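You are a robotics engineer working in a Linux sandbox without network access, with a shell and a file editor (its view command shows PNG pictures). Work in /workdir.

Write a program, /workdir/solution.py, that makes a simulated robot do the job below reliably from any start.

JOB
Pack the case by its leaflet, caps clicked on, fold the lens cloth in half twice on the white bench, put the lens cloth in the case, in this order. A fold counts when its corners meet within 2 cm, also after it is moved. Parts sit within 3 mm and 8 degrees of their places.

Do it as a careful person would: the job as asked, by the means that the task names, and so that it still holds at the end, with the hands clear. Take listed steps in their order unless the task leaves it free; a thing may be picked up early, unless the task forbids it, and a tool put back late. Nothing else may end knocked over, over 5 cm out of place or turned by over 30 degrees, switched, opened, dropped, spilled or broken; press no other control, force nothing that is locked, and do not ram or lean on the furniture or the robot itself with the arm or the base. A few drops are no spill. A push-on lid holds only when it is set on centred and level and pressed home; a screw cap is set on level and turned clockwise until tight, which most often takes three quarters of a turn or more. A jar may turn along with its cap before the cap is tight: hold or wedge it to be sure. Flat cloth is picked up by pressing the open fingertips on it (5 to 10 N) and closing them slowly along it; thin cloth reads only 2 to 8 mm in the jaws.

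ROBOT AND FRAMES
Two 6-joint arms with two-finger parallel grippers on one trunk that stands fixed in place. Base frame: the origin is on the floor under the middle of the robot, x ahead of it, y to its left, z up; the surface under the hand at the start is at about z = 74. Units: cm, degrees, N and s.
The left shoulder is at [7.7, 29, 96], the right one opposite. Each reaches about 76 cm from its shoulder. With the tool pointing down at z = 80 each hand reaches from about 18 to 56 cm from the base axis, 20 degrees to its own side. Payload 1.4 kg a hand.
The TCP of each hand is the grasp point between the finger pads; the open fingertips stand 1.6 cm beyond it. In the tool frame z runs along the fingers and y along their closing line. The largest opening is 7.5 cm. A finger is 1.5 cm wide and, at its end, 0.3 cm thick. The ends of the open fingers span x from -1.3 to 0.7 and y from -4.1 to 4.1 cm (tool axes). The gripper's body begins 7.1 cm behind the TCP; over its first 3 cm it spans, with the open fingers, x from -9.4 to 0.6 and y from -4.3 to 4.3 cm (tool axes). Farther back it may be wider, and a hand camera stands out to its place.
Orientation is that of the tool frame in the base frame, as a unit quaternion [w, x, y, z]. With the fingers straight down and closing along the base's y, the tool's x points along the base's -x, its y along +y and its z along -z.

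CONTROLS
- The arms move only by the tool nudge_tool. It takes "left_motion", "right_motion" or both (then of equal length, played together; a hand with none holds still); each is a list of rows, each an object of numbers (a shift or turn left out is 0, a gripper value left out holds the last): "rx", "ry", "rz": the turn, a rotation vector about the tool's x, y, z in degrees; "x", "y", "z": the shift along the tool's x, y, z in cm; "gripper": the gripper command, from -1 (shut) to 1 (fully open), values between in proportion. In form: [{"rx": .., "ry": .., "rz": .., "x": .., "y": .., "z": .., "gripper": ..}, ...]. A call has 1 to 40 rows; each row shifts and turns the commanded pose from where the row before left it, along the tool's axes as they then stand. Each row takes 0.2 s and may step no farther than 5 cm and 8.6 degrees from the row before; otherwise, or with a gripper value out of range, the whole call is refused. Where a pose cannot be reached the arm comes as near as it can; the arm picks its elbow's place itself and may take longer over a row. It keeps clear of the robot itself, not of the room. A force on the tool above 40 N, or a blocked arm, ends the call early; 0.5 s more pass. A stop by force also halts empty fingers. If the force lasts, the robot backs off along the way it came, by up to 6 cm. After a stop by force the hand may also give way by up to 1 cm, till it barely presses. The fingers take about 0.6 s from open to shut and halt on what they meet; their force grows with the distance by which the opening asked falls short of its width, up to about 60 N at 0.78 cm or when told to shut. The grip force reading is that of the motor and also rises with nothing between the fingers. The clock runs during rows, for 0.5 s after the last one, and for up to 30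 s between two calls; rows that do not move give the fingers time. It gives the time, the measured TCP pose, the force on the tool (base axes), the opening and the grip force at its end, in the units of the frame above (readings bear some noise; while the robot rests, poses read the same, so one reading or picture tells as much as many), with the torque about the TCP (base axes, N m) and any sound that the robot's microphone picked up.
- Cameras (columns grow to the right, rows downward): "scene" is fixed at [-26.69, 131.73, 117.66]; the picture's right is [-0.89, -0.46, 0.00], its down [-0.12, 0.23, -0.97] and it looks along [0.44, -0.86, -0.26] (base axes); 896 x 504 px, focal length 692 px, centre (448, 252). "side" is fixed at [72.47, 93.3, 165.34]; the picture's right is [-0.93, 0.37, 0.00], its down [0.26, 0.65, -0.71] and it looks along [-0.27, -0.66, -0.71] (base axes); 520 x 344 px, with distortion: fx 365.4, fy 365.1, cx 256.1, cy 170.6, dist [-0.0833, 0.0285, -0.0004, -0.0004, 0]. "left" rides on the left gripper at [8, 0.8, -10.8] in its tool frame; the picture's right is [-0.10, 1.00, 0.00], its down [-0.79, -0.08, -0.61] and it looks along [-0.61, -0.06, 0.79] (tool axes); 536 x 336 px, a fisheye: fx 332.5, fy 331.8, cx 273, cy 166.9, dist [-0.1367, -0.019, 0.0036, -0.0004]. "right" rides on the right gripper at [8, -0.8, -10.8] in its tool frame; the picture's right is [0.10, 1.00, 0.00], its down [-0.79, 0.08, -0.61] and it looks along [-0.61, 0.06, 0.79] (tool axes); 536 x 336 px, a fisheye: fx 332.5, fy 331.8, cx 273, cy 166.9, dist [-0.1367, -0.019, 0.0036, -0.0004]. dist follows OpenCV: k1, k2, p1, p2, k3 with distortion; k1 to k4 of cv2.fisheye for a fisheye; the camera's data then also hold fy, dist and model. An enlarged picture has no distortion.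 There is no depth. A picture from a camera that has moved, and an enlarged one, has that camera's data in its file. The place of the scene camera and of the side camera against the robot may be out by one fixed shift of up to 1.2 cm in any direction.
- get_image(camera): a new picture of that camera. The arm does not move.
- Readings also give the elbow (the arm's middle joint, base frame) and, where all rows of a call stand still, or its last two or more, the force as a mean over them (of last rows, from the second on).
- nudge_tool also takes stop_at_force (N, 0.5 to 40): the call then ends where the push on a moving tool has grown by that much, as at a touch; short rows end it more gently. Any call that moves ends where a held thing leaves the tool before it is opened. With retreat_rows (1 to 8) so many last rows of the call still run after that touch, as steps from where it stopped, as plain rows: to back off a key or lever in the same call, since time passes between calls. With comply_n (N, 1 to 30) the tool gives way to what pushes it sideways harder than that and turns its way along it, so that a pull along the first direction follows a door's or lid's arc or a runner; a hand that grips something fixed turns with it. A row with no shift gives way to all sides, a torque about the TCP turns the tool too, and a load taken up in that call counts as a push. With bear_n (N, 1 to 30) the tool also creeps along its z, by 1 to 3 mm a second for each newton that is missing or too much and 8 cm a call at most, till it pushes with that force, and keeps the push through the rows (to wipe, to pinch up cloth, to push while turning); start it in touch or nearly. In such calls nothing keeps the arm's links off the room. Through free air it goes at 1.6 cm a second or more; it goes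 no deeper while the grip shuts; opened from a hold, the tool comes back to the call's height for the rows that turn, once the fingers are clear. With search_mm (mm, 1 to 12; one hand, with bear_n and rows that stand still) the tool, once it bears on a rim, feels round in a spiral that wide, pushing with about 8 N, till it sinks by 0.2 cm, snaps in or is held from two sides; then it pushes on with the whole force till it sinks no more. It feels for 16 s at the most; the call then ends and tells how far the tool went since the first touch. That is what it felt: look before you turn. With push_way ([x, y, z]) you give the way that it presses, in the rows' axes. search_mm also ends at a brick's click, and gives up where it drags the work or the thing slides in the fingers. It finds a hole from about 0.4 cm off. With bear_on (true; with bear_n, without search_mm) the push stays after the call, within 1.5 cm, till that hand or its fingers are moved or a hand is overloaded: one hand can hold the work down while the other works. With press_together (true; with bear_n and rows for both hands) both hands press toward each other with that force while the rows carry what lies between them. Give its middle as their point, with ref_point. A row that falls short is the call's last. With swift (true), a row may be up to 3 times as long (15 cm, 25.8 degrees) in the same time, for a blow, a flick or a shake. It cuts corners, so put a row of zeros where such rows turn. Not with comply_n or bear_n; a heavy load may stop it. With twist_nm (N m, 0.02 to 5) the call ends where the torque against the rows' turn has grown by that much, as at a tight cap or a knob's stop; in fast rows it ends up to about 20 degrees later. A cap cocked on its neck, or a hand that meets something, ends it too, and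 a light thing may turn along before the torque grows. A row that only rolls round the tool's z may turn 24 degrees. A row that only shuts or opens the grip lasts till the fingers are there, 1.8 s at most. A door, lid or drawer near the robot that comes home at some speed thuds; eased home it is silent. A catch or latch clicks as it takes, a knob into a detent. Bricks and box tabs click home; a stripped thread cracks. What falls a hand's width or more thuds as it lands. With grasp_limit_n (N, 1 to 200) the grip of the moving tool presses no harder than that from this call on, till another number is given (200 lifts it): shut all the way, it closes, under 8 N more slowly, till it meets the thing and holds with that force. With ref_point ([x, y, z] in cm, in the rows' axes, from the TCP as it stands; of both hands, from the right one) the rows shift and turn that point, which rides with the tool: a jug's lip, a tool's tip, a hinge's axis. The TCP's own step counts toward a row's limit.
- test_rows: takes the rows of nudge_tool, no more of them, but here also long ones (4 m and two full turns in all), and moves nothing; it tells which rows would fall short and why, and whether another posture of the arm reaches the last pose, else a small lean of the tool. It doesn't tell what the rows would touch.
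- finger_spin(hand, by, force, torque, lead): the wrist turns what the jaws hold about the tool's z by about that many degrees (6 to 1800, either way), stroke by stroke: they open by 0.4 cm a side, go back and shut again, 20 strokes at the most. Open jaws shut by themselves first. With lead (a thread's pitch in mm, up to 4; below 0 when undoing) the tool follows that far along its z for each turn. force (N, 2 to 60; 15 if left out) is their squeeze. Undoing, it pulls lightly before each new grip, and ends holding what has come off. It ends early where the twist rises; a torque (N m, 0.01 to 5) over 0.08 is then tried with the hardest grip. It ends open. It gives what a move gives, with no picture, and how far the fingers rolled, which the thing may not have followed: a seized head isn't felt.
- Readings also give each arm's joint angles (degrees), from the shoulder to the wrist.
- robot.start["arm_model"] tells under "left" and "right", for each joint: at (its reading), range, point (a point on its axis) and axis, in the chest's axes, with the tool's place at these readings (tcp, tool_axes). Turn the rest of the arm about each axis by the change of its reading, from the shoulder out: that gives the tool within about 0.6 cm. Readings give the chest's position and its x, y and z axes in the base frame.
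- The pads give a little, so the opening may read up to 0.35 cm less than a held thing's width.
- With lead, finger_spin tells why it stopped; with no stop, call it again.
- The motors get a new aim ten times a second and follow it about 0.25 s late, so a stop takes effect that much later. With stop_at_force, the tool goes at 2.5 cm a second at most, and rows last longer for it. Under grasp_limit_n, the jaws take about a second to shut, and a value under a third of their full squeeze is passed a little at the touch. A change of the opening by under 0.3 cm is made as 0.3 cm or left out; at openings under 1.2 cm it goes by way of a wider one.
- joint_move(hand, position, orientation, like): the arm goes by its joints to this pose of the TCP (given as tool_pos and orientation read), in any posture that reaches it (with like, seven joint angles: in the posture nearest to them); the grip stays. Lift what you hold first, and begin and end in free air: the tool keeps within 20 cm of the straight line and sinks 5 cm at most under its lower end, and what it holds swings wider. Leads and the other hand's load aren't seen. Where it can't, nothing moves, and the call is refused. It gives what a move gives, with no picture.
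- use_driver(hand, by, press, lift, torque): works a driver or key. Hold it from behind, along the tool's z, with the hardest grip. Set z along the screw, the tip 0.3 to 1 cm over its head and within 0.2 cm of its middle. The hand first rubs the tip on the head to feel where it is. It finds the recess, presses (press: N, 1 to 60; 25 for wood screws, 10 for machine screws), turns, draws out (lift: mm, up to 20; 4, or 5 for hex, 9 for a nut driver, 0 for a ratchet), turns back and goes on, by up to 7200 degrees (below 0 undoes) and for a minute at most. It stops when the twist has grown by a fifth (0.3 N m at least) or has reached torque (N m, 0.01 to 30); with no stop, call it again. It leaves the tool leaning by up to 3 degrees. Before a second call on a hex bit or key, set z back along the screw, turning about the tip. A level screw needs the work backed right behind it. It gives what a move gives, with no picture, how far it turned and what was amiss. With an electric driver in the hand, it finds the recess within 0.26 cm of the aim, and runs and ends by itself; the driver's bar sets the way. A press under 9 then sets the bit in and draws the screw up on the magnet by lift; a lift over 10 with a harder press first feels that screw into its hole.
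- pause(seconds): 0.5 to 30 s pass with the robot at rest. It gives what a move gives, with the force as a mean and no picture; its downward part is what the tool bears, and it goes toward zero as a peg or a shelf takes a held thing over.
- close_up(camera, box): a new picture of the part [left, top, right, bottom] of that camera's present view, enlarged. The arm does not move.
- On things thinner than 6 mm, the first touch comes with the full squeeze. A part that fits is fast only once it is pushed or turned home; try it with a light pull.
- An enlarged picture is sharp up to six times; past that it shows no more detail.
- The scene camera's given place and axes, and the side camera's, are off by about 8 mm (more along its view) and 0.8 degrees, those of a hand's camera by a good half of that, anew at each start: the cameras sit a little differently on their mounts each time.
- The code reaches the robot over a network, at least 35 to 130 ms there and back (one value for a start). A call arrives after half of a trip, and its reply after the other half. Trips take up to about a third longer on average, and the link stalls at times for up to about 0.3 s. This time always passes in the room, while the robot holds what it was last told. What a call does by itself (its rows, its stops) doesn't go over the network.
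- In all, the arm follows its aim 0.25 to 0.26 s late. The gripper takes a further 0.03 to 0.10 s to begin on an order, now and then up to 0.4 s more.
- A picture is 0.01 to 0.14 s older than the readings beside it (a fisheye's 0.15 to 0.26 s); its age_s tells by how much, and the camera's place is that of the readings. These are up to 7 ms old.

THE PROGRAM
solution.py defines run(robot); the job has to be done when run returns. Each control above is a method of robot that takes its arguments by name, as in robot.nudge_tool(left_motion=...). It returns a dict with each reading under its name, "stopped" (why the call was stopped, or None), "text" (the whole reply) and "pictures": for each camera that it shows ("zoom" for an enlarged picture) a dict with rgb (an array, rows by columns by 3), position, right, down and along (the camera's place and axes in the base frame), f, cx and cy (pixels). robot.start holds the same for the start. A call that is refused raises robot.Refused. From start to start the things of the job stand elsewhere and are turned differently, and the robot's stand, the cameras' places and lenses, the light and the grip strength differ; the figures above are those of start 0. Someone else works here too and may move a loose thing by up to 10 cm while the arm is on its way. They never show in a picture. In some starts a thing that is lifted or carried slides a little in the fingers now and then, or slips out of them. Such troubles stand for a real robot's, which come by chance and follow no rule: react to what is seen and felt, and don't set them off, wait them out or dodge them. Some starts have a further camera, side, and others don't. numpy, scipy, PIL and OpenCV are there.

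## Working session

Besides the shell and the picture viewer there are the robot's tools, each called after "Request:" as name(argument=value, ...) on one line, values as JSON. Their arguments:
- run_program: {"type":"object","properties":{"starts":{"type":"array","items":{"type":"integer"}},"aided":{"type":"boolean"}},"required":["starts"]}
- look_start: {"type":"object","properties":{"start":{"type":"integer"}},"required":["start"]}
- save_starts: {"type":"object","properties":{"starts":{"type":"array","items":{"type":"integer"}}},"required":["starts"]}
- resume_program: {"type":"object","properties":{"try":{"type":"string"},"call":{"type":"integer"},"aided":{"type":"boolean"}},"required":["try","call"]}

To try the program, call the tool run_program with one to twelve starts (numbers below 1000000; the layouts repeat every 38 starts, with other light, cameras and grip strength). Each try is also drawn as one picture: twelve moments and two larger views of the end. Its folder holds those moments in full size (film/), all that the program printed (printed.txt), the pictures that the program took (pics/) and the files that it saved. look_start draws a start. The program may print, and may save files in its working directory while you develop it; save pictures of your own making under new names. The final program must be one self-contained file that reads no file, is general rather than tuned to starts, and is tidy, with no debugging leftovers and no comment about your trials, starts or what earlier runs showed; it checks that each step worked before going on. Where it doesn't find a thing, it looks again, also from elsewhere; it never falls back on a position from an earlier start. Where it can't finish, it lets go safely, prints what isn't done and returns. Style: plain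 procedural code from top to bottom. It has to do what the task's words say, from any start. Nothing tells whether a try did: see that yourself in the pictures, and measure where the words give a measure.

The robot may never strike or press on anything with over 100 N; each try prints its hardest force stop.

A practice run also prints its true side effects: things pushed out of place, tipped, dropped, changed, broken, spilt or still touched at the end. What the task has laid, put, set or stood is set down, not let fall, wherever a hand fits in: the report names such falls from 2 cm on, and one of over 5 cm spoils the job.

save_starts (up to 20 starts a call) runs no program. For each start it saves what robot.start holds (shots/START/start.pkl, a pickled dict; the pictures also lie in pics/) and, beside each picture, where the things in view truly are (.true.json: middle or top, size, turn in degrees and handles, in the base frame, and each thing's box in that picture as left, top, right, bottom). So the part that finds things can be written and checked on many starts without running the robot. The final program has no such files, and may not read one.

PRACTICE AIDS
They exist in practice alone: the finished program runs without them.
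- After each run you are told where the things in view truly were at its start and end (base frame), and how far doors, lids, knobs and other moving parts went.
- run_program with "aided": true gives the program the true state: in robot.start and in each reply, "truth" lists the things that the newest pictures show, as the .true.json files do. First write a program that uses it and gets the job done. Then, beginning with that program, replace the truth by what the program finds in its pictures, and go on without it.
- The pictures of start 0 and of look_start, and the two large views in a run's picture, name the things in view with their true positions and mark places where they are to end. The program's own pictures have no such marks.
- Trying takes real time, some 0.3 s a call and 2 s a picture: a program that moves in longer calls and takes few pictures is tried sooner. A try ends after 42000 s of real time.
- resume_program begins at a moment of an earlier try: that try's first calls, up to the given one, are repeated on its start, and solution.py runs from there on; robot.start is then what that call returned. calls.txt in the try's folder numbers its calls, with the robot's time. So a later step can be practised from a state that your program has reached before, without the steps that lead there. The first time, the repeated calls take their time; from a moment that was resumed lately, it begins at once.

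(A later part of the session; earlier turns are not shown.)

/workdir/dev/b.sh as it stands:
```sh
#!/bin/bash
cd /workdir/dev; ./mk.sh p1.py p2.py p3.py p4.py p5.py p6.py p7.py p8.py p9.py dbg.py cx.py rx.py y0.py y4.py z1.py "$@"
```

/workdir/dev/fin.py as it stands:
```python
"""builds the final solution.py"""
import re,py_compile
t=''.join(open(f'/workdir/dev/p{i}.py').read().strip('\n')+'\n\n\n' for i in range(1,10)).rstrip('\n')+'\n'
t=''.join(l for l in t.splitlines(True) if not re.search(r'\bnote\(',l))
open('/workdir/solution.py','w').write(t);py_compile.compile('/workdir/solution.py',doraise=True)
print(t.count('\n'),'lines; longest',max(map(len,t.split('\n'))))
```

```bash
cd /workdir; for s in 2063 2056 2082 2158 2139 2132; do echo == $s; grep -h "^shut2\|^laid2\|^stroked2\|^rel2\|^waited2\|^on2\|^end2\| ! " runs/097_start$s/log.txt | cut -c1-150; done; python3 - <<'E'
import cv2,glob,numpy as np
ims=[cv2.resize(cv2.imread(f'runs/097_start{s}/z00_rel2.png'),(600,353)) for s in (2063,2056,2082,2139,2132,2120)]
cv2.imwrite('v/a.png',np.vstack([np.hstack(ims[:3]),np.hstack(ims[3:])]))
E
```

```text
== 2063
   ! 67 None right hand out of reach, approached as far as the arm can: row 3 (row 3: the arm would meet the robot's body; short by 0.6 cm and 0.0 deg
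   ! 70 None right hand out of reach, approached as far as the arm can: row 1 (row 1: the arm would meet the robot's body; short by 1.9 cm and 1.0 deg
   ! 73 None right hand out of reach, approached as far as the arm can: row 1 (row 1: the arm would meet the robot's body; short by 2.4 cm and 4.0 deg
   ! 95 stopped in row 2 (left hand): the force on the tool passed its limit at 40 N (the readings are from after the stop); the commanded pose is now
   ! 101 stopped in row 2 (left hand): the held thing left the tool; the commanded pose is now the measured one stopped in row 2 (left hand): the held
shut2   u [27.9  2.9  2.9 27.8] v [ 0.6 -0.3 -0.3 -0.1] z [0.2 0.5 0.1 0.1] max 25.0 w 0.22 0.19 [ 3.  -0.1 -0. ] 106
laid2   u [15.8 12.3 12.3 15.5] v [3.4 2.6 2.6 2.8] z [0.2 1.3 1.  0.1] max 3.8 w 0.22 0.19 [12.4  2.7  0.7] 120
stroked2 u [15.5 15.8 15.5 15.5] v [4.5 3.7 3.8 3.6] z [0.2 1.4 1.1 0. ] max 1.5 w 3.38 3.41 [16.5  2.7 -0.1] 122
stroked2 u [15.4 15.  14.9 15.4] v [4.6 4.  4.1 3.8] z [0.1 1.6 1.4 0.1] max 1.7 w 3.38 3.41 [16.6  2.7  2.5] 123
rel2    u [15.4 15.7 14.9 15.4] v [4.6 3.5 3.6 3.9] z [0.2 1.  0.5 0.1] max 1.4 w 3.41 3.41 [13.1  2.8  7. ] 131
waited2 u [15.4 15.7 14.9 15.4] v [4.6 3.5 3.6 3.9] z [0.2 1.  0.5 0.1] max 1.4 w 3.41 7.5 [13.2  2.8  7. ] 133
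on2     u [15.5 16.  15.1 15.5] v [4.6 3.4 3.5 3.8] z [0.1 0.2 0.2 0. ] max 1.3 w 0.81 7.5 [14.6  2.9 -0.1] 137
on2     u [15.5 16.  15.1 15.5] v [4.6 3.4 3.5 3.8] z [0.1 0.2 0.2 0. ] max 1.3 w 0.81 7.5 [14.6  2.9 -0.1] 138
end2    u [15.5 15.9 15.1 15.5] v [4.6 3.4 3.5 3.8] z [0.2 0.7 0.4 0.1] max 1.3 w 0.81 7.5 [14.6  2.8  6.9] 140
== 2056
   ! 66 None right hand out of reach, approached as far as the arm can: row 2 (row 2: the arm would meet the robot's body; short by 1.2 cm and 1.0 deg
   ! 69 None right hand out of reach, approached as far as the arm can: row 1 (row 1: the arm would meet the robot's body; short by 0.8 cm and 1.0 deg
   ! 101 stopped in row 4 (left hand): the held thing left the tool; the commanded pose is now the measured one stopped in row 4 (left hand): the held
shut2   u [28.   3.1  3.2 27.6] v [ 1.   0.1 -0.5 -0.2] z [0.2 0.3 0.1 0.1] max 24.9 w 0.21 0.36 [ 2.  -0.3 -0.1] 102
laid2   u [15.3 11.9 12.  14.8] v [ 1.1  0.3 -0.3 -0. ] z [0.2 1.3 1.  0.1] max 3.7 w 0.21 0.36 [10.8 -0.2  0.7] 118
stroked2 u [15.  15.4 15.1 14.7] v [2.1 1.2 0.  0.9] z [0.1 0.5 0.2 0. ] max 2.1 w 3.45 3.42 [14.9 -0.3 -0.1] 120
stroked2 u [14.9 14.9 14.6 14.7] v [2.2 1.4 0.1 1. ] z [0.2 1.3 1.4 0.1] max 2.4 w 3.45 3.42 [15.2 -0.3  2.3] 121
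rel2    u [15.  15.1 15.1 14.8] v [ 2.1  1.1 -0.1  0.9] z [0.2 1.2 1.1 0.1] max 2.4 w 3.36 3.42 [11.7 -0.2  6.9] 129
waited2 u [15.  15.1 15.1 14.8] v [ 2.1  1.1 -0.1  0.9] z [0.2 1.2 1.1 0.1] max 2.4 w 3.36 7.5 [11.7 -0.2  6.9] 131
on2     u [15.  15.5 15.4 14.8] v [ 2.1  1.1 -0.1  0.9] z [0.2 0.5 0.2 0. ] max 2.2 w 0.93 7.5 [13.3 -0.  -0.3] 137
on2     u [15.  15.5 15.4 14.8] v [ 2.1  1.1 -0.1  0.9] z [0.2 0.5 0.2 0. ] max 2.2 w 0.93 7.5 [13.3 -0.  -0.3] 138
end2    u [15.  15.1 15.1 14.8] v [ 2.1  1.1 -0.1  0.9] z [0.2 1.2 1.  0.1] max 2.4 w 0.93 7.5 [13.6 -0.3  7. ] 140
== 2082
shut2   u [28.2  3.   3.  27.9] v [ 0.1 -0.4 -0.1  0.1] z [0.2 0.4 0.1 0.1] max 25.3 w 0.29 0.38 [ 2.7 -0.8 -0.3] 98
laid2   u [15.1 11.6 11.5 14.7] v [1.6 1.  1.3 1.4] z [0.2 1.4 1.2 0.1] max 3.7 w 0.29 0.38 [11.2  0.5  0.7] 113
stroked2 u [15.1 15.2 14.2 14.7] v [1.6 1.4 1.9 1.4] z [0.1 0.1 0.2 0. ] max 1.0 w 3.39 3.38 [15.4  0.6 -0.4] 115
stroked2 u [15.1 14.8 14.  14.6] v [1.6 1.6 1.9 1.4] z [0.2 1.2 0.7 0.1] max 1.2 w 3.39 3.38 [15.7  0.6  2.3] 116
rel2    u [15.1 15.  14.3 14.7] v [1.6 1.7 2.  1.4] z [0.2 0.8 0.5 0.1] max 0.9 w 3.44 3.38 [12.   0.5  6.7] 124
waited2 u [15.1 15.  14.3 14.7] v [1.6 1.7 2.  1.4] z [0.2 0.8 0.5 0.1] max 0.9 w 3.44 7.46 [12.   0.5  6.8] 126
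on2     u [15.1 15.2 14.2 14.7] v [1.6 1.6 2.  1.4] z [0.1 0.1 0.2 0. ] max 1.0 w 0.89 7.46 [13.4  0.7 -0.5] 131
on2     u [15.1 15.2 14.2 14.7] v [1.6 1.6 2.  1.4] z [0.1 0.1 0.2 0. ] max 1.0 w 0.89 7.46 [13.4  0.7 -0.5] 132
end2    u [15.1 15.1 14.4 14.7] v [1.6 1.7 2.1 1.4] z [0.2 0.9 0.5 0.1] max 0.9 w 0.87 7.46 [13.5  0.4  6.5] 134
== 2158
   ! 72 None right hand out of reach, approached as far as the arm can: row 5 (row 5: the arm would meet the robot's body; short by 0.7 cm and 0.0 deg
shut2   u [28.1  2.8  2.8 27.6] v [-0.  -0.5 -0.2 -0. ] z [0.2 0.4 0.1 0.1] max 25.4 w 0.2 0.44 [ 2.5 -0.6 -0.3] 104
laid2   u [14.7 11.4 11.3 14. ] v [2.2 1.6 1.9 1.9] z [0.2 1.6 1.2 0.1] max 3.7 w 0.2 0.44 [11.   1.5  0.7] 121
stroked2 u [14.6 15.2 14.6 14. ] v [2.3 2.4 2.7 2. ] z [0.  0.1 0.2 0. ] max 1.3 w 3.43 3.45 [15.2  1.5 -0.4] 123
stroked2 u [14.6 14.9 14.2 14. ] v [2.4 2.4 2.7 2. ] z [0.2 1.1 1.2 0.1] max 1.4 w 3.43 3.43 [15.1  1.5  2.3] 124
rel2    u [14.5 15.  14.3 14. ] v [2.6 2.4 2.8 2.1] z [0.2 1.  1.  0.1] max 1.4 w 3.37 3.43 [11.7  1.5  6.9] 132
waited2 u [14.5 15.  14.3 14. ] v [2.6 2.4 2.8 2.1] z [0.2 1.  1.  0.1] max 1.4 w 3.37 7.44 [11.7  1.5  6.9] 134
on2     u [14.4 15.1 14.3 13.8] v [2.6 2.4 2.8 2.2] z [0.  0.1 0.2 0. ] max 1.4 w 0.94 7.44 [13.   1.6 -0.4] 139
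on2     u [14.4 15.1 14.3 13.8] v [2.6 2.4 2.8 2.2] z [0.  0.1 0.2 0. ] max 1.4 w 0.94 7.44 [13.   1.6 -0.4] 140
end2    u [14.4 15.  14.3 13.9] v [2.6 2.4 2.8 2.2] z [0.2 1.  0.9 0.1] max 1.5 w 0.94 7.44 [12.9  1.4  6.8] 142
== 2139
shut2   u [-11.5 -13.5  14.8  13.5] v [ 14.  -13.9 -13.4  14.7] z [0.1 0.1 0.1 0.1] max 39.4 w 0.18 7.5 [-11.8  13.1  -0.3] 48
laid2   u [ -1.  -13.   14.7  13.5] v [ 14.1 -10.  -13.4  14.7] z [0.6 0.1 0.1 0.1] max 36.3 w 0.18 7.5 [-1.1 13.2  0.4] 52
stroked2 u [  2.6 -12.9  14.7  13.5] v [ 13.2  -9.5 -13.4  14.7] z [0.2 0.1 0.1 0.1] max 35.8 w 3.38 7.5 [ 3.3 13.2  0.2] 53
rel2    u [  2.2 -12.9  14.7  13.5] v [ 13.4  -9.5 -13.4  14.7] z [0.9 0.1 0.1 0.1] max 35.8 w 3.38 7.5 [ 3.  13.1  6.7] 54
== 2132
shut2   u [-11.5 -13.4  15.   13.6] v [ 14.2 -13.6 -13.   15. ] z [0.1 0.1 0.1 0.1] max 39.4 w 0.2 7.49 [-12.2  13.2  -0.3] 49
laid2   u [ -0.7 -12.8  14.9  13.6] v [ 14.2  -9.5 -13.1  15. ] z [0.9 0.1 0.1 0.1] max 36.1 w 0.2 7.49 [-1.2 13.2  0.4] 53
stroked2 u [  1.2 -12.8  14.9  13.6] v [ 14.2  -9.4 -13.1  15. ] z [1.4 0.1 0.1 0.1] max 36.0 w 3.39 7.49 [ 3.2 13.3  0.3] 54
rel2    u [  1.2 -12.8  14.9  13.6] v [ 14.2  -9.4 -13.1  15. ] z [1.4 0.1 0.1 0.1] max 36.0 w 3.39 7.49 [ 3.1 13.2  7.1] 55
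```

View /workdir/v/a.png

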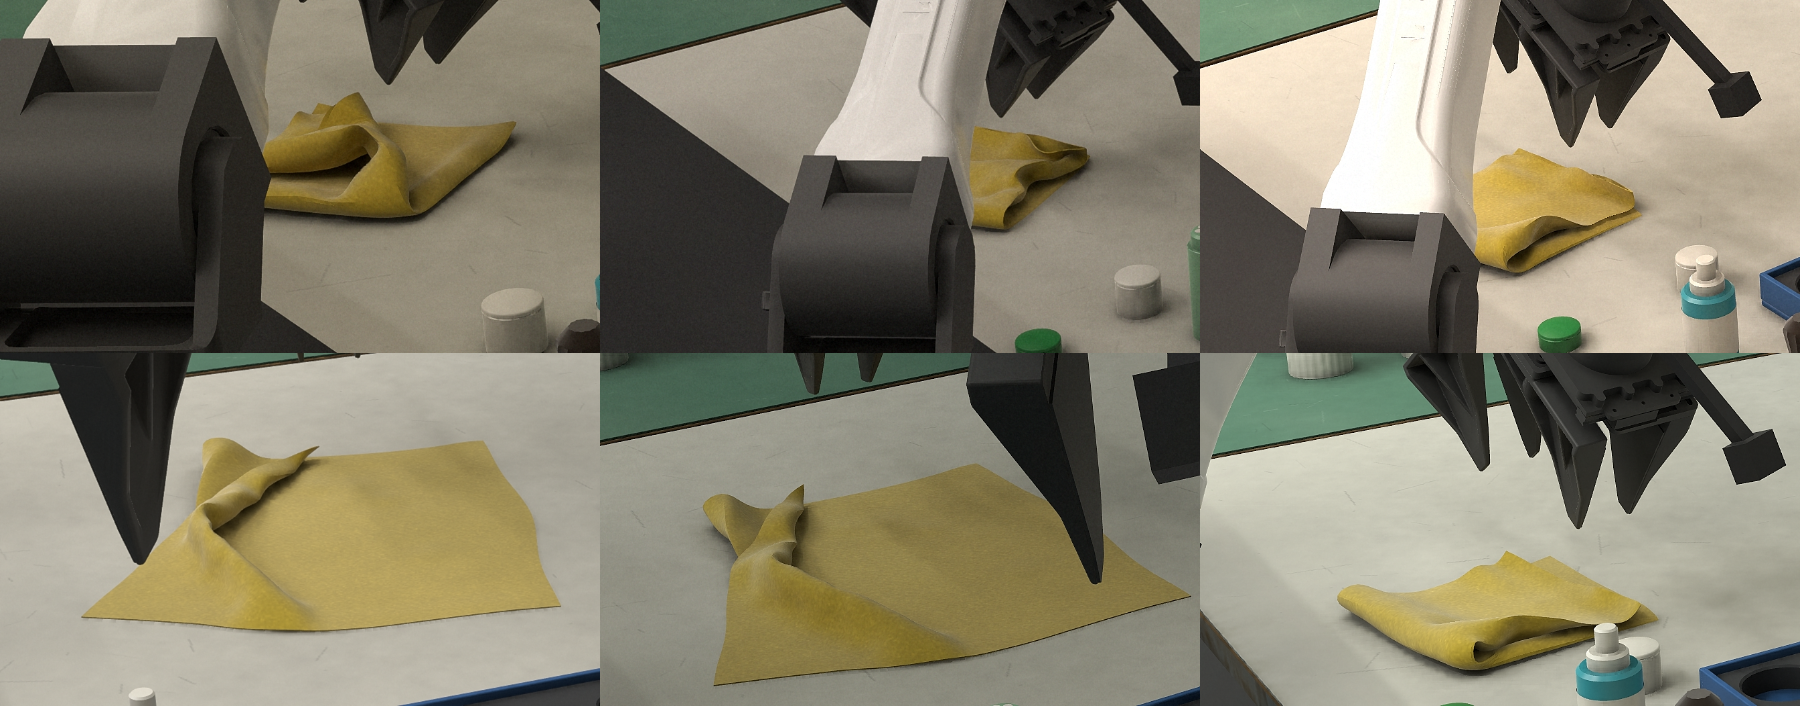

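```bash
cd /workdir/dev; wc -l p*.py z*.py fin.py mock.py b.sh; cat p1.py p3.py
```

```text
   207 p1.py
   253 p2.py
   282 p3.py
   313 p4.py
    87 p5.py
   352 p6.py
   117 p7.py
   114 p7_v4.py
   128 p7_v5.py
   114 p7_v6.py
   510 p8.py
   180 p8_old.py
   366 p8_sfold.py
   505 p8_v10.py
   505 p8_v11.py
   313 p8_v2.py
   318 p8_v3.py
   352 p8_v4.py
   407 p8_v5.py
   441 p8_v6.py
   438 p8_v7.py
   465 p8_v8.py
   512 p8_v9.py
    66 p9.py
    17 pa.py
    13 pf.py
    16 pg.py
    13 ph.py
    53 z1.py
     8 z2.py
    10 z3.py
    15 z4.py
    12 z5.py
    33 z6.py
    13 zv.py
     6 fin.py
    80 mock.py
     2 b.sh
  7636 total
"""Packs the lens care kit by its leaflet, folds the lens cloth twice and lays it in the case.

Lengths are in cm and angles in degrees. Poses are 4 x 4 matrices in the base frame.
"""
import contextlib
import functools

import cv2
import numpy as np
from scipy.spatial import ConvexHull
from scipy.spatial.transform import Rotation

BENCH = 74.0
SIDE, OTHER = {'left': 1.0, 'right': -1.0}, {'left': 'right', 'right': 'left'}
LIMITS = np.array([[-148, 173], [-88, 118], [2, 175], [-88, 88], [2, 178], [-118, 118]], float)
UPPER_ARM, FOREARM, ELBOW_BEND = 26.4, np.hypot(24.5, 6.0), np.arctan2(24.5, 6.0)
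FULL_OPEN = 7.5

# Colours are relative to the white of the bench.
COLOUR = {
    'blue': (.23, .39, .63), 'foam': (.3, .3, .33), 'black': (.27, .27, .28), 'glass': (.53, .53, .56),
    'silver': (1.08, 1.08, 1.09), 'pink': (1.11, .96, .95), 'tan': (.7, .53, .36), 'bristle': (.33, .3, .28),
    'red': (.8, .25, .23), 'mint': (.7, .88, .75), 'white': (1.15, 1.15, 1.14), 'teal': (.34, .72, .82),
    'green': (.32, .66, .41), 'yellow': (1.02, .84, .2), 'cloth': (1.05, .92, .48)}

# Outline of each round part from its foot up: (height, radius, colour of the band that ends here).
PROFILE = {
    'loupe': [(0, 2.1, ''), (1.42, 2.1, 'black'), (1.42, 1.78, 'black'), (3.59, 1.78, 'black'), (3.59, 1.28, 'black'),
              (3.2, 1.28, 'black'), (3.2, 0, 'glass')],
    'tin': [(0, 2.21, ''), (.09, 2.3, 'silver'), (2.37, 2.3, 'silver'), (2.37, 2.04, 'silver'), (3.03, 2.04, 'silver'),
            (3.2, 1.81, 'silver'), (3.2, 0, 'pink')],
    'blower': [(0, 1.8, ''), (.1, 1.89, 'red'), (1.6, 1.89, 'red'), (2.6, 2.24, 'red'), (4.3, 2.24, 'red'),
               (6.2, .8, 'red'), (6.2, .57, 'red'), (9.2, .24, 'black'), (9.2, 0, 'black')],
    'brush': [(0, 1, ''), (.08, 1.07, 'tan'), (4.22, 1.07, 'tan'), (4.22, .94, 'tan'), (5.26, .94, 'silver'),
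              (6.88, 1.16, 'bristle'), (7.58, .63, 'bristle'), (7.58, 0, 'bristle')],
    'cleaner': [(0, 1.64, ''), (.06, 1.7, 'teal'), (1.82, 1.7, 'teal'), (4.82, 1.7, 'white'), (5.84, 1.7, 'teal'),
                (6.04, 1.49, 'teal'), (6.04, 1.09, 'teal'), (7.04, 1.09, 'white'), (7.04, .6, 'white'),
                (8.15, .6, 'white'), (8.15, 0, 'white')],
    'swab tube': [(0, 1.28, ''), (5.92, 1.28, 'mint'), (5.92, 1.05, 'mint'), (6.67, 1.05, 'mint'), (6.86, .78, 'mint'),
                  (6.86, 0, 'white')],
    'tin cap': [(0, 2.31, ''), (.09, 2.4, 'yellow'), (1.05, 2.4, 'yellow'), (1.14, 2.31, 'yellow'), (1.14, 0, 'yellow')],
    'swab cap': [(0, 1.33, ''), (.06, 1.39, 'green'), (1.24, 1.39, 'green'), (1.34, 1.29, 'green'), (1.34, 0, 'green')],
    'cleaner cap': [(0, 1.35, ''), (.1, 1.45, 'white'), (2.46, 1.45, 'white'), (2.54, 1.37, 'white'), (2.54, 0, 'white')]}
SHAPE = {name: np.array([p[:2] for p in outline], float) for name, outline in PROFILE.items()}

# The case, in its own frame: the origin is under its middle and the pockets lie toward +y.
CASE_HALF, CASE_RIM, DIVIDER, FOAM_TOP, CASE_FLOOR = np.array([9.7, 16.1]), 2.22, 2.42, 1.76, .42
FOAM_MIDDLE, FOAM_HALF = np.array([0, 9.49]), np.array([9.34, 6.24])
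BAY_MIDDLE, BAY_HALF = np.array([0, -6.4]), np.array([9.3, 9.3])
POCKET = {'loupe': (-6.2, 6.4, 2.15), 'tin': (-6.2, 12.6, 2.35), 'blower': (0, 6.4, 1.95),
          'brush': (0, 12.6, 1.15), 'cleaner': (6.2, 6.4, 1.76), 'swab tube': (6.2, 12.6, 1.35)}

W = {}      # the robot, its latest readings and all that is known about the scene


class Trouble(Exception):
    """A step could not be done."""


# ---------------------------------------------------------------- geometry and arm model

def rot(v):
    return cv2.Rodrigues(np.radians(np.asarray(v, float)))[0]


def pose(R, p):
    T = np.eye(4)
    T[:3, :3], T[:3, 3] = R, p
    return T


def shift(x=0.0, y=0.0, z=0.0):
    return pose(np.eye(3), [x, y, z])


def twist(v):
    """The pose of a six-vector: shift, then rotation vector."""
    return pose(rot(v[3:]), v[:3])


def inv(T):
    return pose(T[:3, :3].T, -T[:3, :3].T @ T[:3, 3])


def between(A, B):
    """The six-vector that leads from pose A to pose B, in A's axes."""
    D = inv(A) @ B
    return np.r_[D[:3, 3], Rotation.from_matrix(D[:3, :3]).as_rotvec(degrees=True)]


def apply(T, points):
    return np.asarray(points, float) @ T[:3, :3].T + T[:3, 3]


def norm(v):
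    return np.linalg.norm(v, axis=-1)


def unit(v):
    return v / (norm(v)[..., None] + 1e-12)


def direction(angle):
    return np.stack([np.cos(np.radians(angle)), np.sin(np.radians(angle))], -1)


def bearing(v):
    return np.degrees(np.arctan2(v[1], v[0]))


def tool(p, yaw=0.0, pitch=0.0):
    """Fingers down at p, leaning forward by pitch and turned about the vertical by yaw."""
    return pose(rot([0, 0, yaw]) @ rot([0, 180 - pitch, 0]), p)


def chain(hand, q):
    """The tool's pose, and a point and the direction of each joint axis, at joint angles q."""
    s = SIDE[hand]
    points = np.array([[6, 30 * s, 92], [8, 30 * s, 96], [8, 30 * s, 122.4], [32.5, 30 * s, 128.4],
                       [39.9, 30 * s, 128.4], [43.4, 30 * s, 128.4]])
    axes = np.array([[0, 0, -s], [0, 1, 0], [0, 1, 0], [0, 1, 0], [0, 0, s], [-s, 0, 0]])
    T, moved_points, moved_axes = np.eye(4), [], []
    for p, a, angle in zip(points, axes, q - np.array([0, 0, 90, 0, 90, 0])):
        moved_points.append(apply(T, p))
        moved_axes.append(T[:3, :3] @ a)
        R = rot(a * angle)
        T = T @ pose(R, p - R @ p)
    return T @ tool([56.53, 30 * s, 124.0], 0, 90), np.array(moved_points), np.array(moved_axes)


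def forward(hand, q):
    return chain(hand, q)[0]


def joints_for(hand, T):
    """Joint angles for one pose or an array of poses; the elbow is past straight where the arm is too short."""
    s = SIDE[hand]
    x, z, p = T[..., :3, 0], T[..., :3, 2], T[..., :3, 3]
    wrist = p - 16.63 * z - 4.4 * x - [6, 30 * s, 96]
    azimuth = np.arctan2(wrist[..., 1], wrist[..., 0])
    c, n = np.cos(azimuth), np.sin(azimuth)
    z_out, z_side = z[..., 0] * c + z[..., 1] * n, z[..., 1] * c - z[..., 0] * n
    x_out, x_side = x[..., 0] * c + x[..., 1] * n, x[..., 1] * c - x[..., 0] * n
    dip = np.arctan2(-z[..., 2], z_out)
    dip = np.where(dip < -np.pi / 2, dip + 2 * np.pi, dip)
    swing = np.arcsin(np.clip(z_side, -1, 1))
    r = np.hypot(wrist[..., 0], wrist[..., 1]) - 2 - 7.4 * np.cos(dip)
    h = wrist[..., 2] + 7.4 * np.sin(dip)
    k = (r * r + h * h - UPPER_ARM ** 2 - FOREARM ** 2) / (2 * UPPER_ARM * FOREARM)
    bend = np.arccos(np.clip(k, -1, 1))
    shoulder = np.arctan2(r, h) - np.arctan2(FOREARM * np.sin(bend), UPPER_ARM + FOREARM * np.cos(bend))
    elbow = bend - ELBOW_BEND
    roll = np.arctan2(np.cos(swing) * x_side - np.sin(swing) * (x_out * np.cos(dip) - x[..., 2] * np.sin(dip)),
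                      -x_out * np.sin(dip) - x[..., 2] * np.cos(dip))
    return np.degrees(np.stack([-s * azimuth, shoulder, elbow + np.pi / 2 - 3 * np.maximum(k - 1, 0),
                                dip - shoulder - elbow, np.pi / 2 + s * swing, -s * roll], -1))


def joint_room(hand, T):
    """How many degrees the nearest joint stays from its limit or the elbow from straight."""
    q = np.array([joints_for(hand, T), joints_for(hand, shift(*-W['drift'][hand]) @ T) - W['offset'][hand]])
    return np.minimum(np.minimum(q - LIMITS[:, 0], LIMITS[:, 1] - q).min(-1), (q[..., 2] - 22) / 2).min(0)


def jacobian(hand, q, T):
    """Shift and turn of the frame T, in its own axes, for one degree of each joint."""
    _, points, axes = chain(hand, q)
    return np.vstack([(np.radians(np.cross(axes, T[:3, 3] - points)) @ T[:3, :3]).T, (axes @ T[:3, :3]).T])


def read_pose(hand):
    return forward(hand, read_joints(hand))


def read_joints(hand):
    """The joints' readings, refined by the finer reading of the tool's place."""
    q = np.delete(W['reply'][hand + '_joint angles'], 2)
    here = forward(hand, q)[:3, 3]
    J = jacobian(hand, q, shift(*here))[:3]
    return q + J.T @ np.linalg.solve(J @ J.T + .03 * np.eye(3), W['reply'][hand + '_tool_pos'] - here)


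def steering(hand, q):
    """Degrees of each joint for one cm of the tool along each base axis."""
    return np.linalg.inv(jacobian(hand, q, shift(*forward(hand, q)[:3, 3])))[:, :3]


def joint_error(hand, steer):
    """By how much the joints differ from their readings: fixed offsets, and a bounded drift of the tool."""
    drift = steer @ W['drift'][hand]
    return W['offset'][hand] + drift / max(1, abs(drift).max() / 10)


def tool_now(hand):
    """Where the tool really is, by the calibration."""
    q = read_joints(hand)
    return forward(hand, q + joint_error(hand, steering(hand, q)))


def height_of(name):
    return SHAPE[name][:, 0].max()


def opening(hand):
    return W['reply'][hand + '_width']


# ---------------------------------------------------------------- moving the arms

SLACK = np.array([.15, .9, .3, .45, .45, .4])       # degrees by which each joint trails its command
STIFFNESS = np.array([1.4, 1.4, 1.4, .175, .175, .175])     # N m per degree


def call(tool_name, **arguments):
    try:
        W['reply'] = getattr(W['robot'], tool_name)(**arguments)
    except W['robot'].Refused as refusal:
        raise Trouble('the robot refused a move: %s' % refusal)
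    W['heard'] += ' '.join(line for line in W['reply']['text'].split('\n') if line.startswith('heard'))
    return W['reply']


def path_to(A, B, step=3.0, turn=6.0, least=1):
    """Poses along the straight way from A to B, without A."""
    v = between(A, B)
    n = max(least, int(np.ceil(max(norm(v[:3]) / step, norm(v[3:]) / turn))))
    return [A @ twist(v * k / n) for k in range(1, n + 1)]


def paths_to(starts, ends, step=3.0, turn=6.0):
    """Straight ways for each hand in ends, all with the same number of poses."""
    n = max(len(path_to(starts[hand], T, step, turn)) for hand, T in ends.items())
    return {hand: path_to(starts[hand], T, step, turn, n) for hand, T in ends.items()}


def send(angles, widths=None, **how):
    """Commands each hand through its list of joint angles; tells whether all rows ran."""
    poses, grips = {hand: [W['command'][hand]] for hand in angles}, []
    for i, row in enumerate(zip(*angles.values())):
        ways = paths_to({hand: way[-1] for hand, way in poses.items()},
                        {hand: forward(hand, q) for hand, q in zip(angles, row)}, 4.9, 8.4)
        for hand, way in ways.items():
            poses[hand] += way
        grips += [{} if widths is None else {'gripper': float(min(2 * widths[i] / FULL_OPEN - 1, 1))}] * len(way)
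    for i in range(0, len(grips), 40):
        rows = {hand + '_motion': [dict(zip(('x', 'y', 'z', 'rx', 'ry', 'rz'), map(float, between(A, B))), **grip)
                                   for A, B, grip in zip(way[i:], way[i + 1:], grips[i:i + 40])]
                for hand, way in poses.items()}
        reply = call('nudge_tool', **rows, **how, grasp_limit_n=max(W['squeeze'][hand] for hand in angles))
        for hand, way in poses.items():
            W['command'][hand] = way[:i + 41][-1]
            if read_joints(hand)[2] < 16:       # an elbow that is past straight doesn't come back by itself
                anchor(hand, W['command'][hand])
            elif reply['stopped'] or how or 'out of reach' in reply['text'] or hand in W['adrift']:
                anchor(hand, read_pose(hand))
        if reply['stopped']:
            return False
    return True


def learn_sag(hand, before):
    """Updates the middle of each joint's dead band from a move in free air that began at these angles."""
    q, sag = read_joints(hand), W['sag'][hand]
    lag = joints_for(hand, W['command'][hand]) - q
    found = np.where(abs(q - before) > .12, lag - SLACK * np.sign(q - before), np.clip(sag, lag - SLACK, lag + SLACK))
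    W['sag'][hand] = np.clip(sag + .3 * (found - sag), -1.5, 1.5)


def motor_angles(hand, T):
    """What the joints read when the tool really is at the pose, or as near to it as they go."""
    low, high = LIMITS[:, 0] + [1, 1, 25, 1, 1, 1], LIMITS[:, 1] - 1
    q = real = np.clip(joints_for(hand, T), low, high)
    for _ in range(4):
        q = np.clip(real - joint_error(hand, steering(hand, q)), low, high)
    return q


def anchor(hand, command):
    """Commands a pose by the joints, after which the commanded pose is known exactly; if refused, it is adrift."""
    W['command'][hand] = command
    W['adrift'].add(hand)
    with contextlib.suppress(Trouble):
        call('joint_move', hand=hand, position=command[:3, 3].tolist(), like=np.insert(joints_for(hand, command), 2, 0).tolist(),
             orientation=np.roll(Rotation.from_matrix(command[:3, :3]).as_quat(), 1).tolist())
        W['adrift'].remove(hand)


def follow(ways, width=None, **how):
    """Runs each hand along its list of poses, each joint's command leading by its dead band."""
    angles = {}
    for hand, poses in ways.items():
        q = np.array([read_joints(hand)] + [motor_angles(hand, T) for T in poses])
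        angles[hand] = q[1:] + W['sag'][hand] + SLACK * np.tanh(np.diff(q, axis=0) / .05)
    return send(angles, None if width is None else np.broadcast_to(width, len(poses)), **how)


def glide(hand, T, step=3.0, width=None):
    return follow({hand: path_to(tool_now(hand), T, step, 2.5 * step)}, width)


def set_fingers(hand, widths):
    """Runs the fingers through the widths while the arm's command stays."""
    return send({hand: [joints_for(hand, W['command'][hand])] * len(widths)}, widths)


def miss_of(hand, goal, grip):
    """Shift and turn (base axes) still needed to bring the frame grip, which rides on the tool, to the goal."""
    now = tool_now(hand) @ grip
    v = between(now, goal)
    return np.r_[now[:3, :3] @ v[:3], now[:3, :3] @ v[3:]]


def settle(hand, goal, grip=np.eye(4), within=(.1, .1, .2, 1.5, 1.5, 3), tries=8):
    """Brings the frame grip to the goal although the joints stick and slip, by moving few of them at a time."""
    extra = np.zeros(6)
    for _ in range(tries):
        miss = miss_of(hand, goal, grip) / within
        if max(norm(miss[:2]), *abs(miss[2:])) < 1:
            return True
        q = read_joints(hand)
        now = tool_now(hand)
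        J = jacobian(hand, joints_for(hand, now), shift(*(now @ grip)[:3, 3])) / np.array(within)[:, None]
        options = []
        for subset in range(1, 64):
            moving = np.array([subset >> i & 1 for i in range(6)], bool)
            K = J * moving
            step = np.linalg.solve(K.T @ K + .05 * np.eye(6), K.T @ miss)
            step = np.sign(step) * np.maximum(abs(step), np.minimum(SLACK, .3))
            options.append((((miss - K @ step) ** 2).sum() + ((K * np.minimum(SLACK, .3) / 2) ** 2).sum(), step))
        step = min(options, key=lambda option: option[0])[1]
        if not send({hand: [q + step + W['sag'][hand] + np.sign(step) * (SLACK + extra)]}):
            return False
        learn_sag(hand, q)
        stuck = (step != 0) & ((read_joints(hand) - q) * np.sign(step) < .12)
        extra = np.where(stuck, np.minimum(extra + .1, .6), 0)
    return False


# ---------------------------------------------------------------- keeping clear

def hand_points(width):
    """Points on the outside of the fingers, the palm, the wrist and the camera, in the tool frame."""
    points = []
    for z in (1.6, 1, .3, -.5, -1.5, -2.8, -4.2, -5.6, -7.1):
        front, thick = -.9 + .98 * (z - 1.6), .35 + .22 * (1.6 - z)
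        points += [(x, s * (width / 2 + y), z) for x in np.linspace(front, .7, 2 + int((.7 - front) / 1.3))
                   for y in (0, thick) for s in (1, -1)]
    points += [(x, y, z) for x in np.linspace(-9.4, .7, 6) for y in np.linspace(-4.5, 4.5, 7) for z in (-7.1, -10.1)]
    points += [(-4.4 + r * np.cos(t), r * np.sin(t), z) for r, z in ((3.2, -13), (4.5, -16), (4.5, -20), (4.5, -24))
               for t in np.arange(12) * np.pi / 6]
    points += [(x, y, z) for x in (2.5, 4.5, 6.5, 8.3, 10.2) for y in (-2.3, -.8, .8, 2.3) for z in (-10.2, -13)]
    return np.array(points)


def part_points(name):
    return np.vstack([ring_points(0, 0, z, r, 1)[:, :3] for z, r in SHAPE[name] if r > 0])


def obstacles(points, skip=()):
    """For each of the blocks and discs that the scene is made of: how far beside it the points lie, and its top."""
    def beside(xy, middle, half):
        return np.maximum(abs(xy[..., 0] - middle[0]) - half[0], abs(xy[..., 1] - middle[1]) - half[1])

    yield beside(points, (0, 0), (16, 45)), 85.5                        # the robot's own beam and shoulders
    yield np.hypot(points[..., 0] - 6.5, abs(points[..., 1]) - 30) - 5.5, 140.0
    for name, T in W['scene'].items():
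        if name == 'case':
            local = apply(inv(T), points)
            edge = beside(local, (0, 0), CASE_HALF)
            yield edge, BENCH + FOAM_TOP
            yield abs(edge + .18) - .18, BENCH + CASE_RIM
            yield beside(local, (0, 3.08), (CASE_HALF[0], .18)), BENCH + DIVIDER
            for front, top in ((13, 4), (14.5, 8), (16, 13), (18, 28)):     # the leaflet leans back behind the case
                yield beside(local, (front + 20, 3), (20, 28)), BENCH + top
        elif name not in skip:
            outline = np.vstack([SHAPE[name], (SHAPE[name][1:] + SHAPE[name][:-1]) / 2])
            if T[2, 2] > .95:
                distance = norm(points[..., :2] - T[:2, 3])
                for z, r in outline:
                    if ((outline >= (z, r)).all(1)).sum() == 1:
                        yield distance - r, T[2, 3] + z
            else:
                for z, r in outline:
                    middle = apply(T, [0, 0, z])
                    yield norm(points[..., :2] - middle[:2]) - r, middle[2] + r * norm(T[:2, 2])


def floor_under(points, margin, skip=()):
    """The height of the highest thing within the margin of each point, seen from above."""
    height = np.full(points.shape[:-1], BENCH)
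    for distance, top in obstacles(points, skip):
        height[(distance < margin) & (height < top)] = top
    return height


def floor_map(margin, skip=()):
    return floor_under(grid_points(*[np.arange(-100, 100, .4)] * 2), margin, skip).reshape(500, 500)


def on_map(heights, points):
    return heights[tuple(np.clip(points[..., i] * 2.5 + 250.5, 0, 499).astype(int) for i in (0, 1))]


def crowding(clouds, skip=()):
    """For each cloud of points a cost that grows as it nears things; about 1 where it all but touches one."""
    cost = np.exp((BENCH - clouds[..., 2].min(-1)) / .3)
    for distance, top in obstacles(clouds, skip):
        cost += np.exp(np.minimum(-np.maximum(distance, clouds[..., 2] - top).min(-1) / .3, 9))
    return cost


def placed_points(poses, points):
    return np.einsum('nij,kj->nki', poses[:, :3, :3], points) + poses[:, None, :3, 3]


def heading(T):
    """Yaw and pitch of a tool pose."""
    yaw = np.degrees(np.arctan2(-T[0, 1], T[1, 1]))
    along = rot([0, 0, -yaw]) @ T[:3, 2]
    return np.array([yaw, np.degrees(np.arctan2(along[0], -along[2]))])


def route(hand, A, B, width, load=()):
    """Poses from A to B along the lowest and shortest curve that clears everything, or None.

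    load is a held thing's name and points on it, in the tool frame.
    """
    points = np.vstack([hand_points(width), *load[1:]])
    qa, qb = joints_for(hand, A), joints_for(hand, B)
    t = np.linspace(0, 1, 20 + int(max(norm(B[:2, 3] - A[:2, 3]), norm(qb - qa) / 4)))[:, None]
    poses = np.array([forward(hand, q) for q in qa + t * (qb - qa)])
    cloud = placed_points(poses, points) - poses[:, None, :3, 3]
    pulls = np.array([(0, 0)] + [(r * np.cos(a), r * np.sin(a)) for r in (10, 24) for a in np.arange(8) * np.pi / 4])
    ways = (A[:2, 3] + t * t * (3 - 2 * t) * (B[:2, 3] - A[:2, 3]) + 3 * t * (1 - t) ** 2 * pulls[:, None, None]
            + 3 * t * t * (1 - t) * pulls[:, None]).reshape(-1, len(t), 2)
    run = np.cumsum(norm(np.diff(ways, axis=1, prepend=ways[:, :1])), 1)
    swept = ways[:, :, None] + cloud[..., :2]
    poses, options = np.tile(poses, (len(ways), 1, 1, 1)), []
    for margin, penalty in ((2.2, 0), (1.5, 2), (.9, 6), (.4, 12)):
        need = (on_map(floor_map(margin, load[:1]), swept) + margin - cloud[..., 2]).max(-1)
        need = np.maximum(need, min(A[2, 3], B[2, 3]))
        need[:, [0, -1]] = np.maximum(need[:, [0, -1]], [A[2, 3], B[2, 3]])
        heights = (need[:, None] - np.maximum(abs(run[..., None] - run[:, None]) - 1.2, 0)).max(-1)
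        poses[..., :3, 3] = np.dstack([ways, heights])
        room = joint_room(hand, poses).min(1)
        cost = (penalty + .12 * run[:, -1] + heights.max(1) / 2 + heights.mean(1) / 2 + np.maximum(4 - room, 0) / 2
                + np.where(room > min(0, *joint_room(hand, np.array([A, B]))) - 4, 0, np.inf))
        options.append((cost.min(), poses[cost.argmin()].copy()))
        if cost.min() < heights.min() + 12:
            break
    cost, poses = min(options, key=lambda option: option[0])
    if np.isinf(cost):
        return None
    poses = np.array([A] + path_to(A, poses[0], .5) + list(poses) + path_to(poses[-1], B, .5))
    rows = np.cumsum(np.maximum(norm(np.diff(poses[:, :3, 3], axis=0)) / (2 if load else 3),
                                abs(np.diff(joints_for(hand, poses), axis=0)).max(1) / 7))
    return list(poses[1:][np.diff(np.floor(rows), prepend=0) > 0]) + [B]


def travel(hand, T, width=None, load=()):
    poses = route(hand, tool_now(hand), T, max(opening(hand), width or 0), load)
    if poses is None:
        raise Trouble('there is no free way for the %s hand' % hand)
    if not follow({hand: poses}, width):
        raise Trouble('the %s hand met something on its way' % hand)


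def back_off():
    """Lifts the empty hands that are low, after something has gone amiss."""
    for hand in SIDE:
        W['squeeze'][hand] = 200
        if tool_now(hand)[2, 3] < BENCH + 12:
            set_fingers(hand, [max(opening(hand), 4)] * 2)
            glide(hand, shift(z=6) @ tool_now(hand), 1)


def park(hand):
    """Takes the hand out of the way, to where its camera overlooks the case."""
    place = np.array([26, 44 * SIDE[hand], 103])
    target = apply(W['scene'].get('case', shift(55, -20)), [-3, 6, 0])
    travel(hand, tool(place, bearing(target - place), 25), FULL_OPEN)


def park_both():
    park('left')
    park('right')
    W['active'] = None
```

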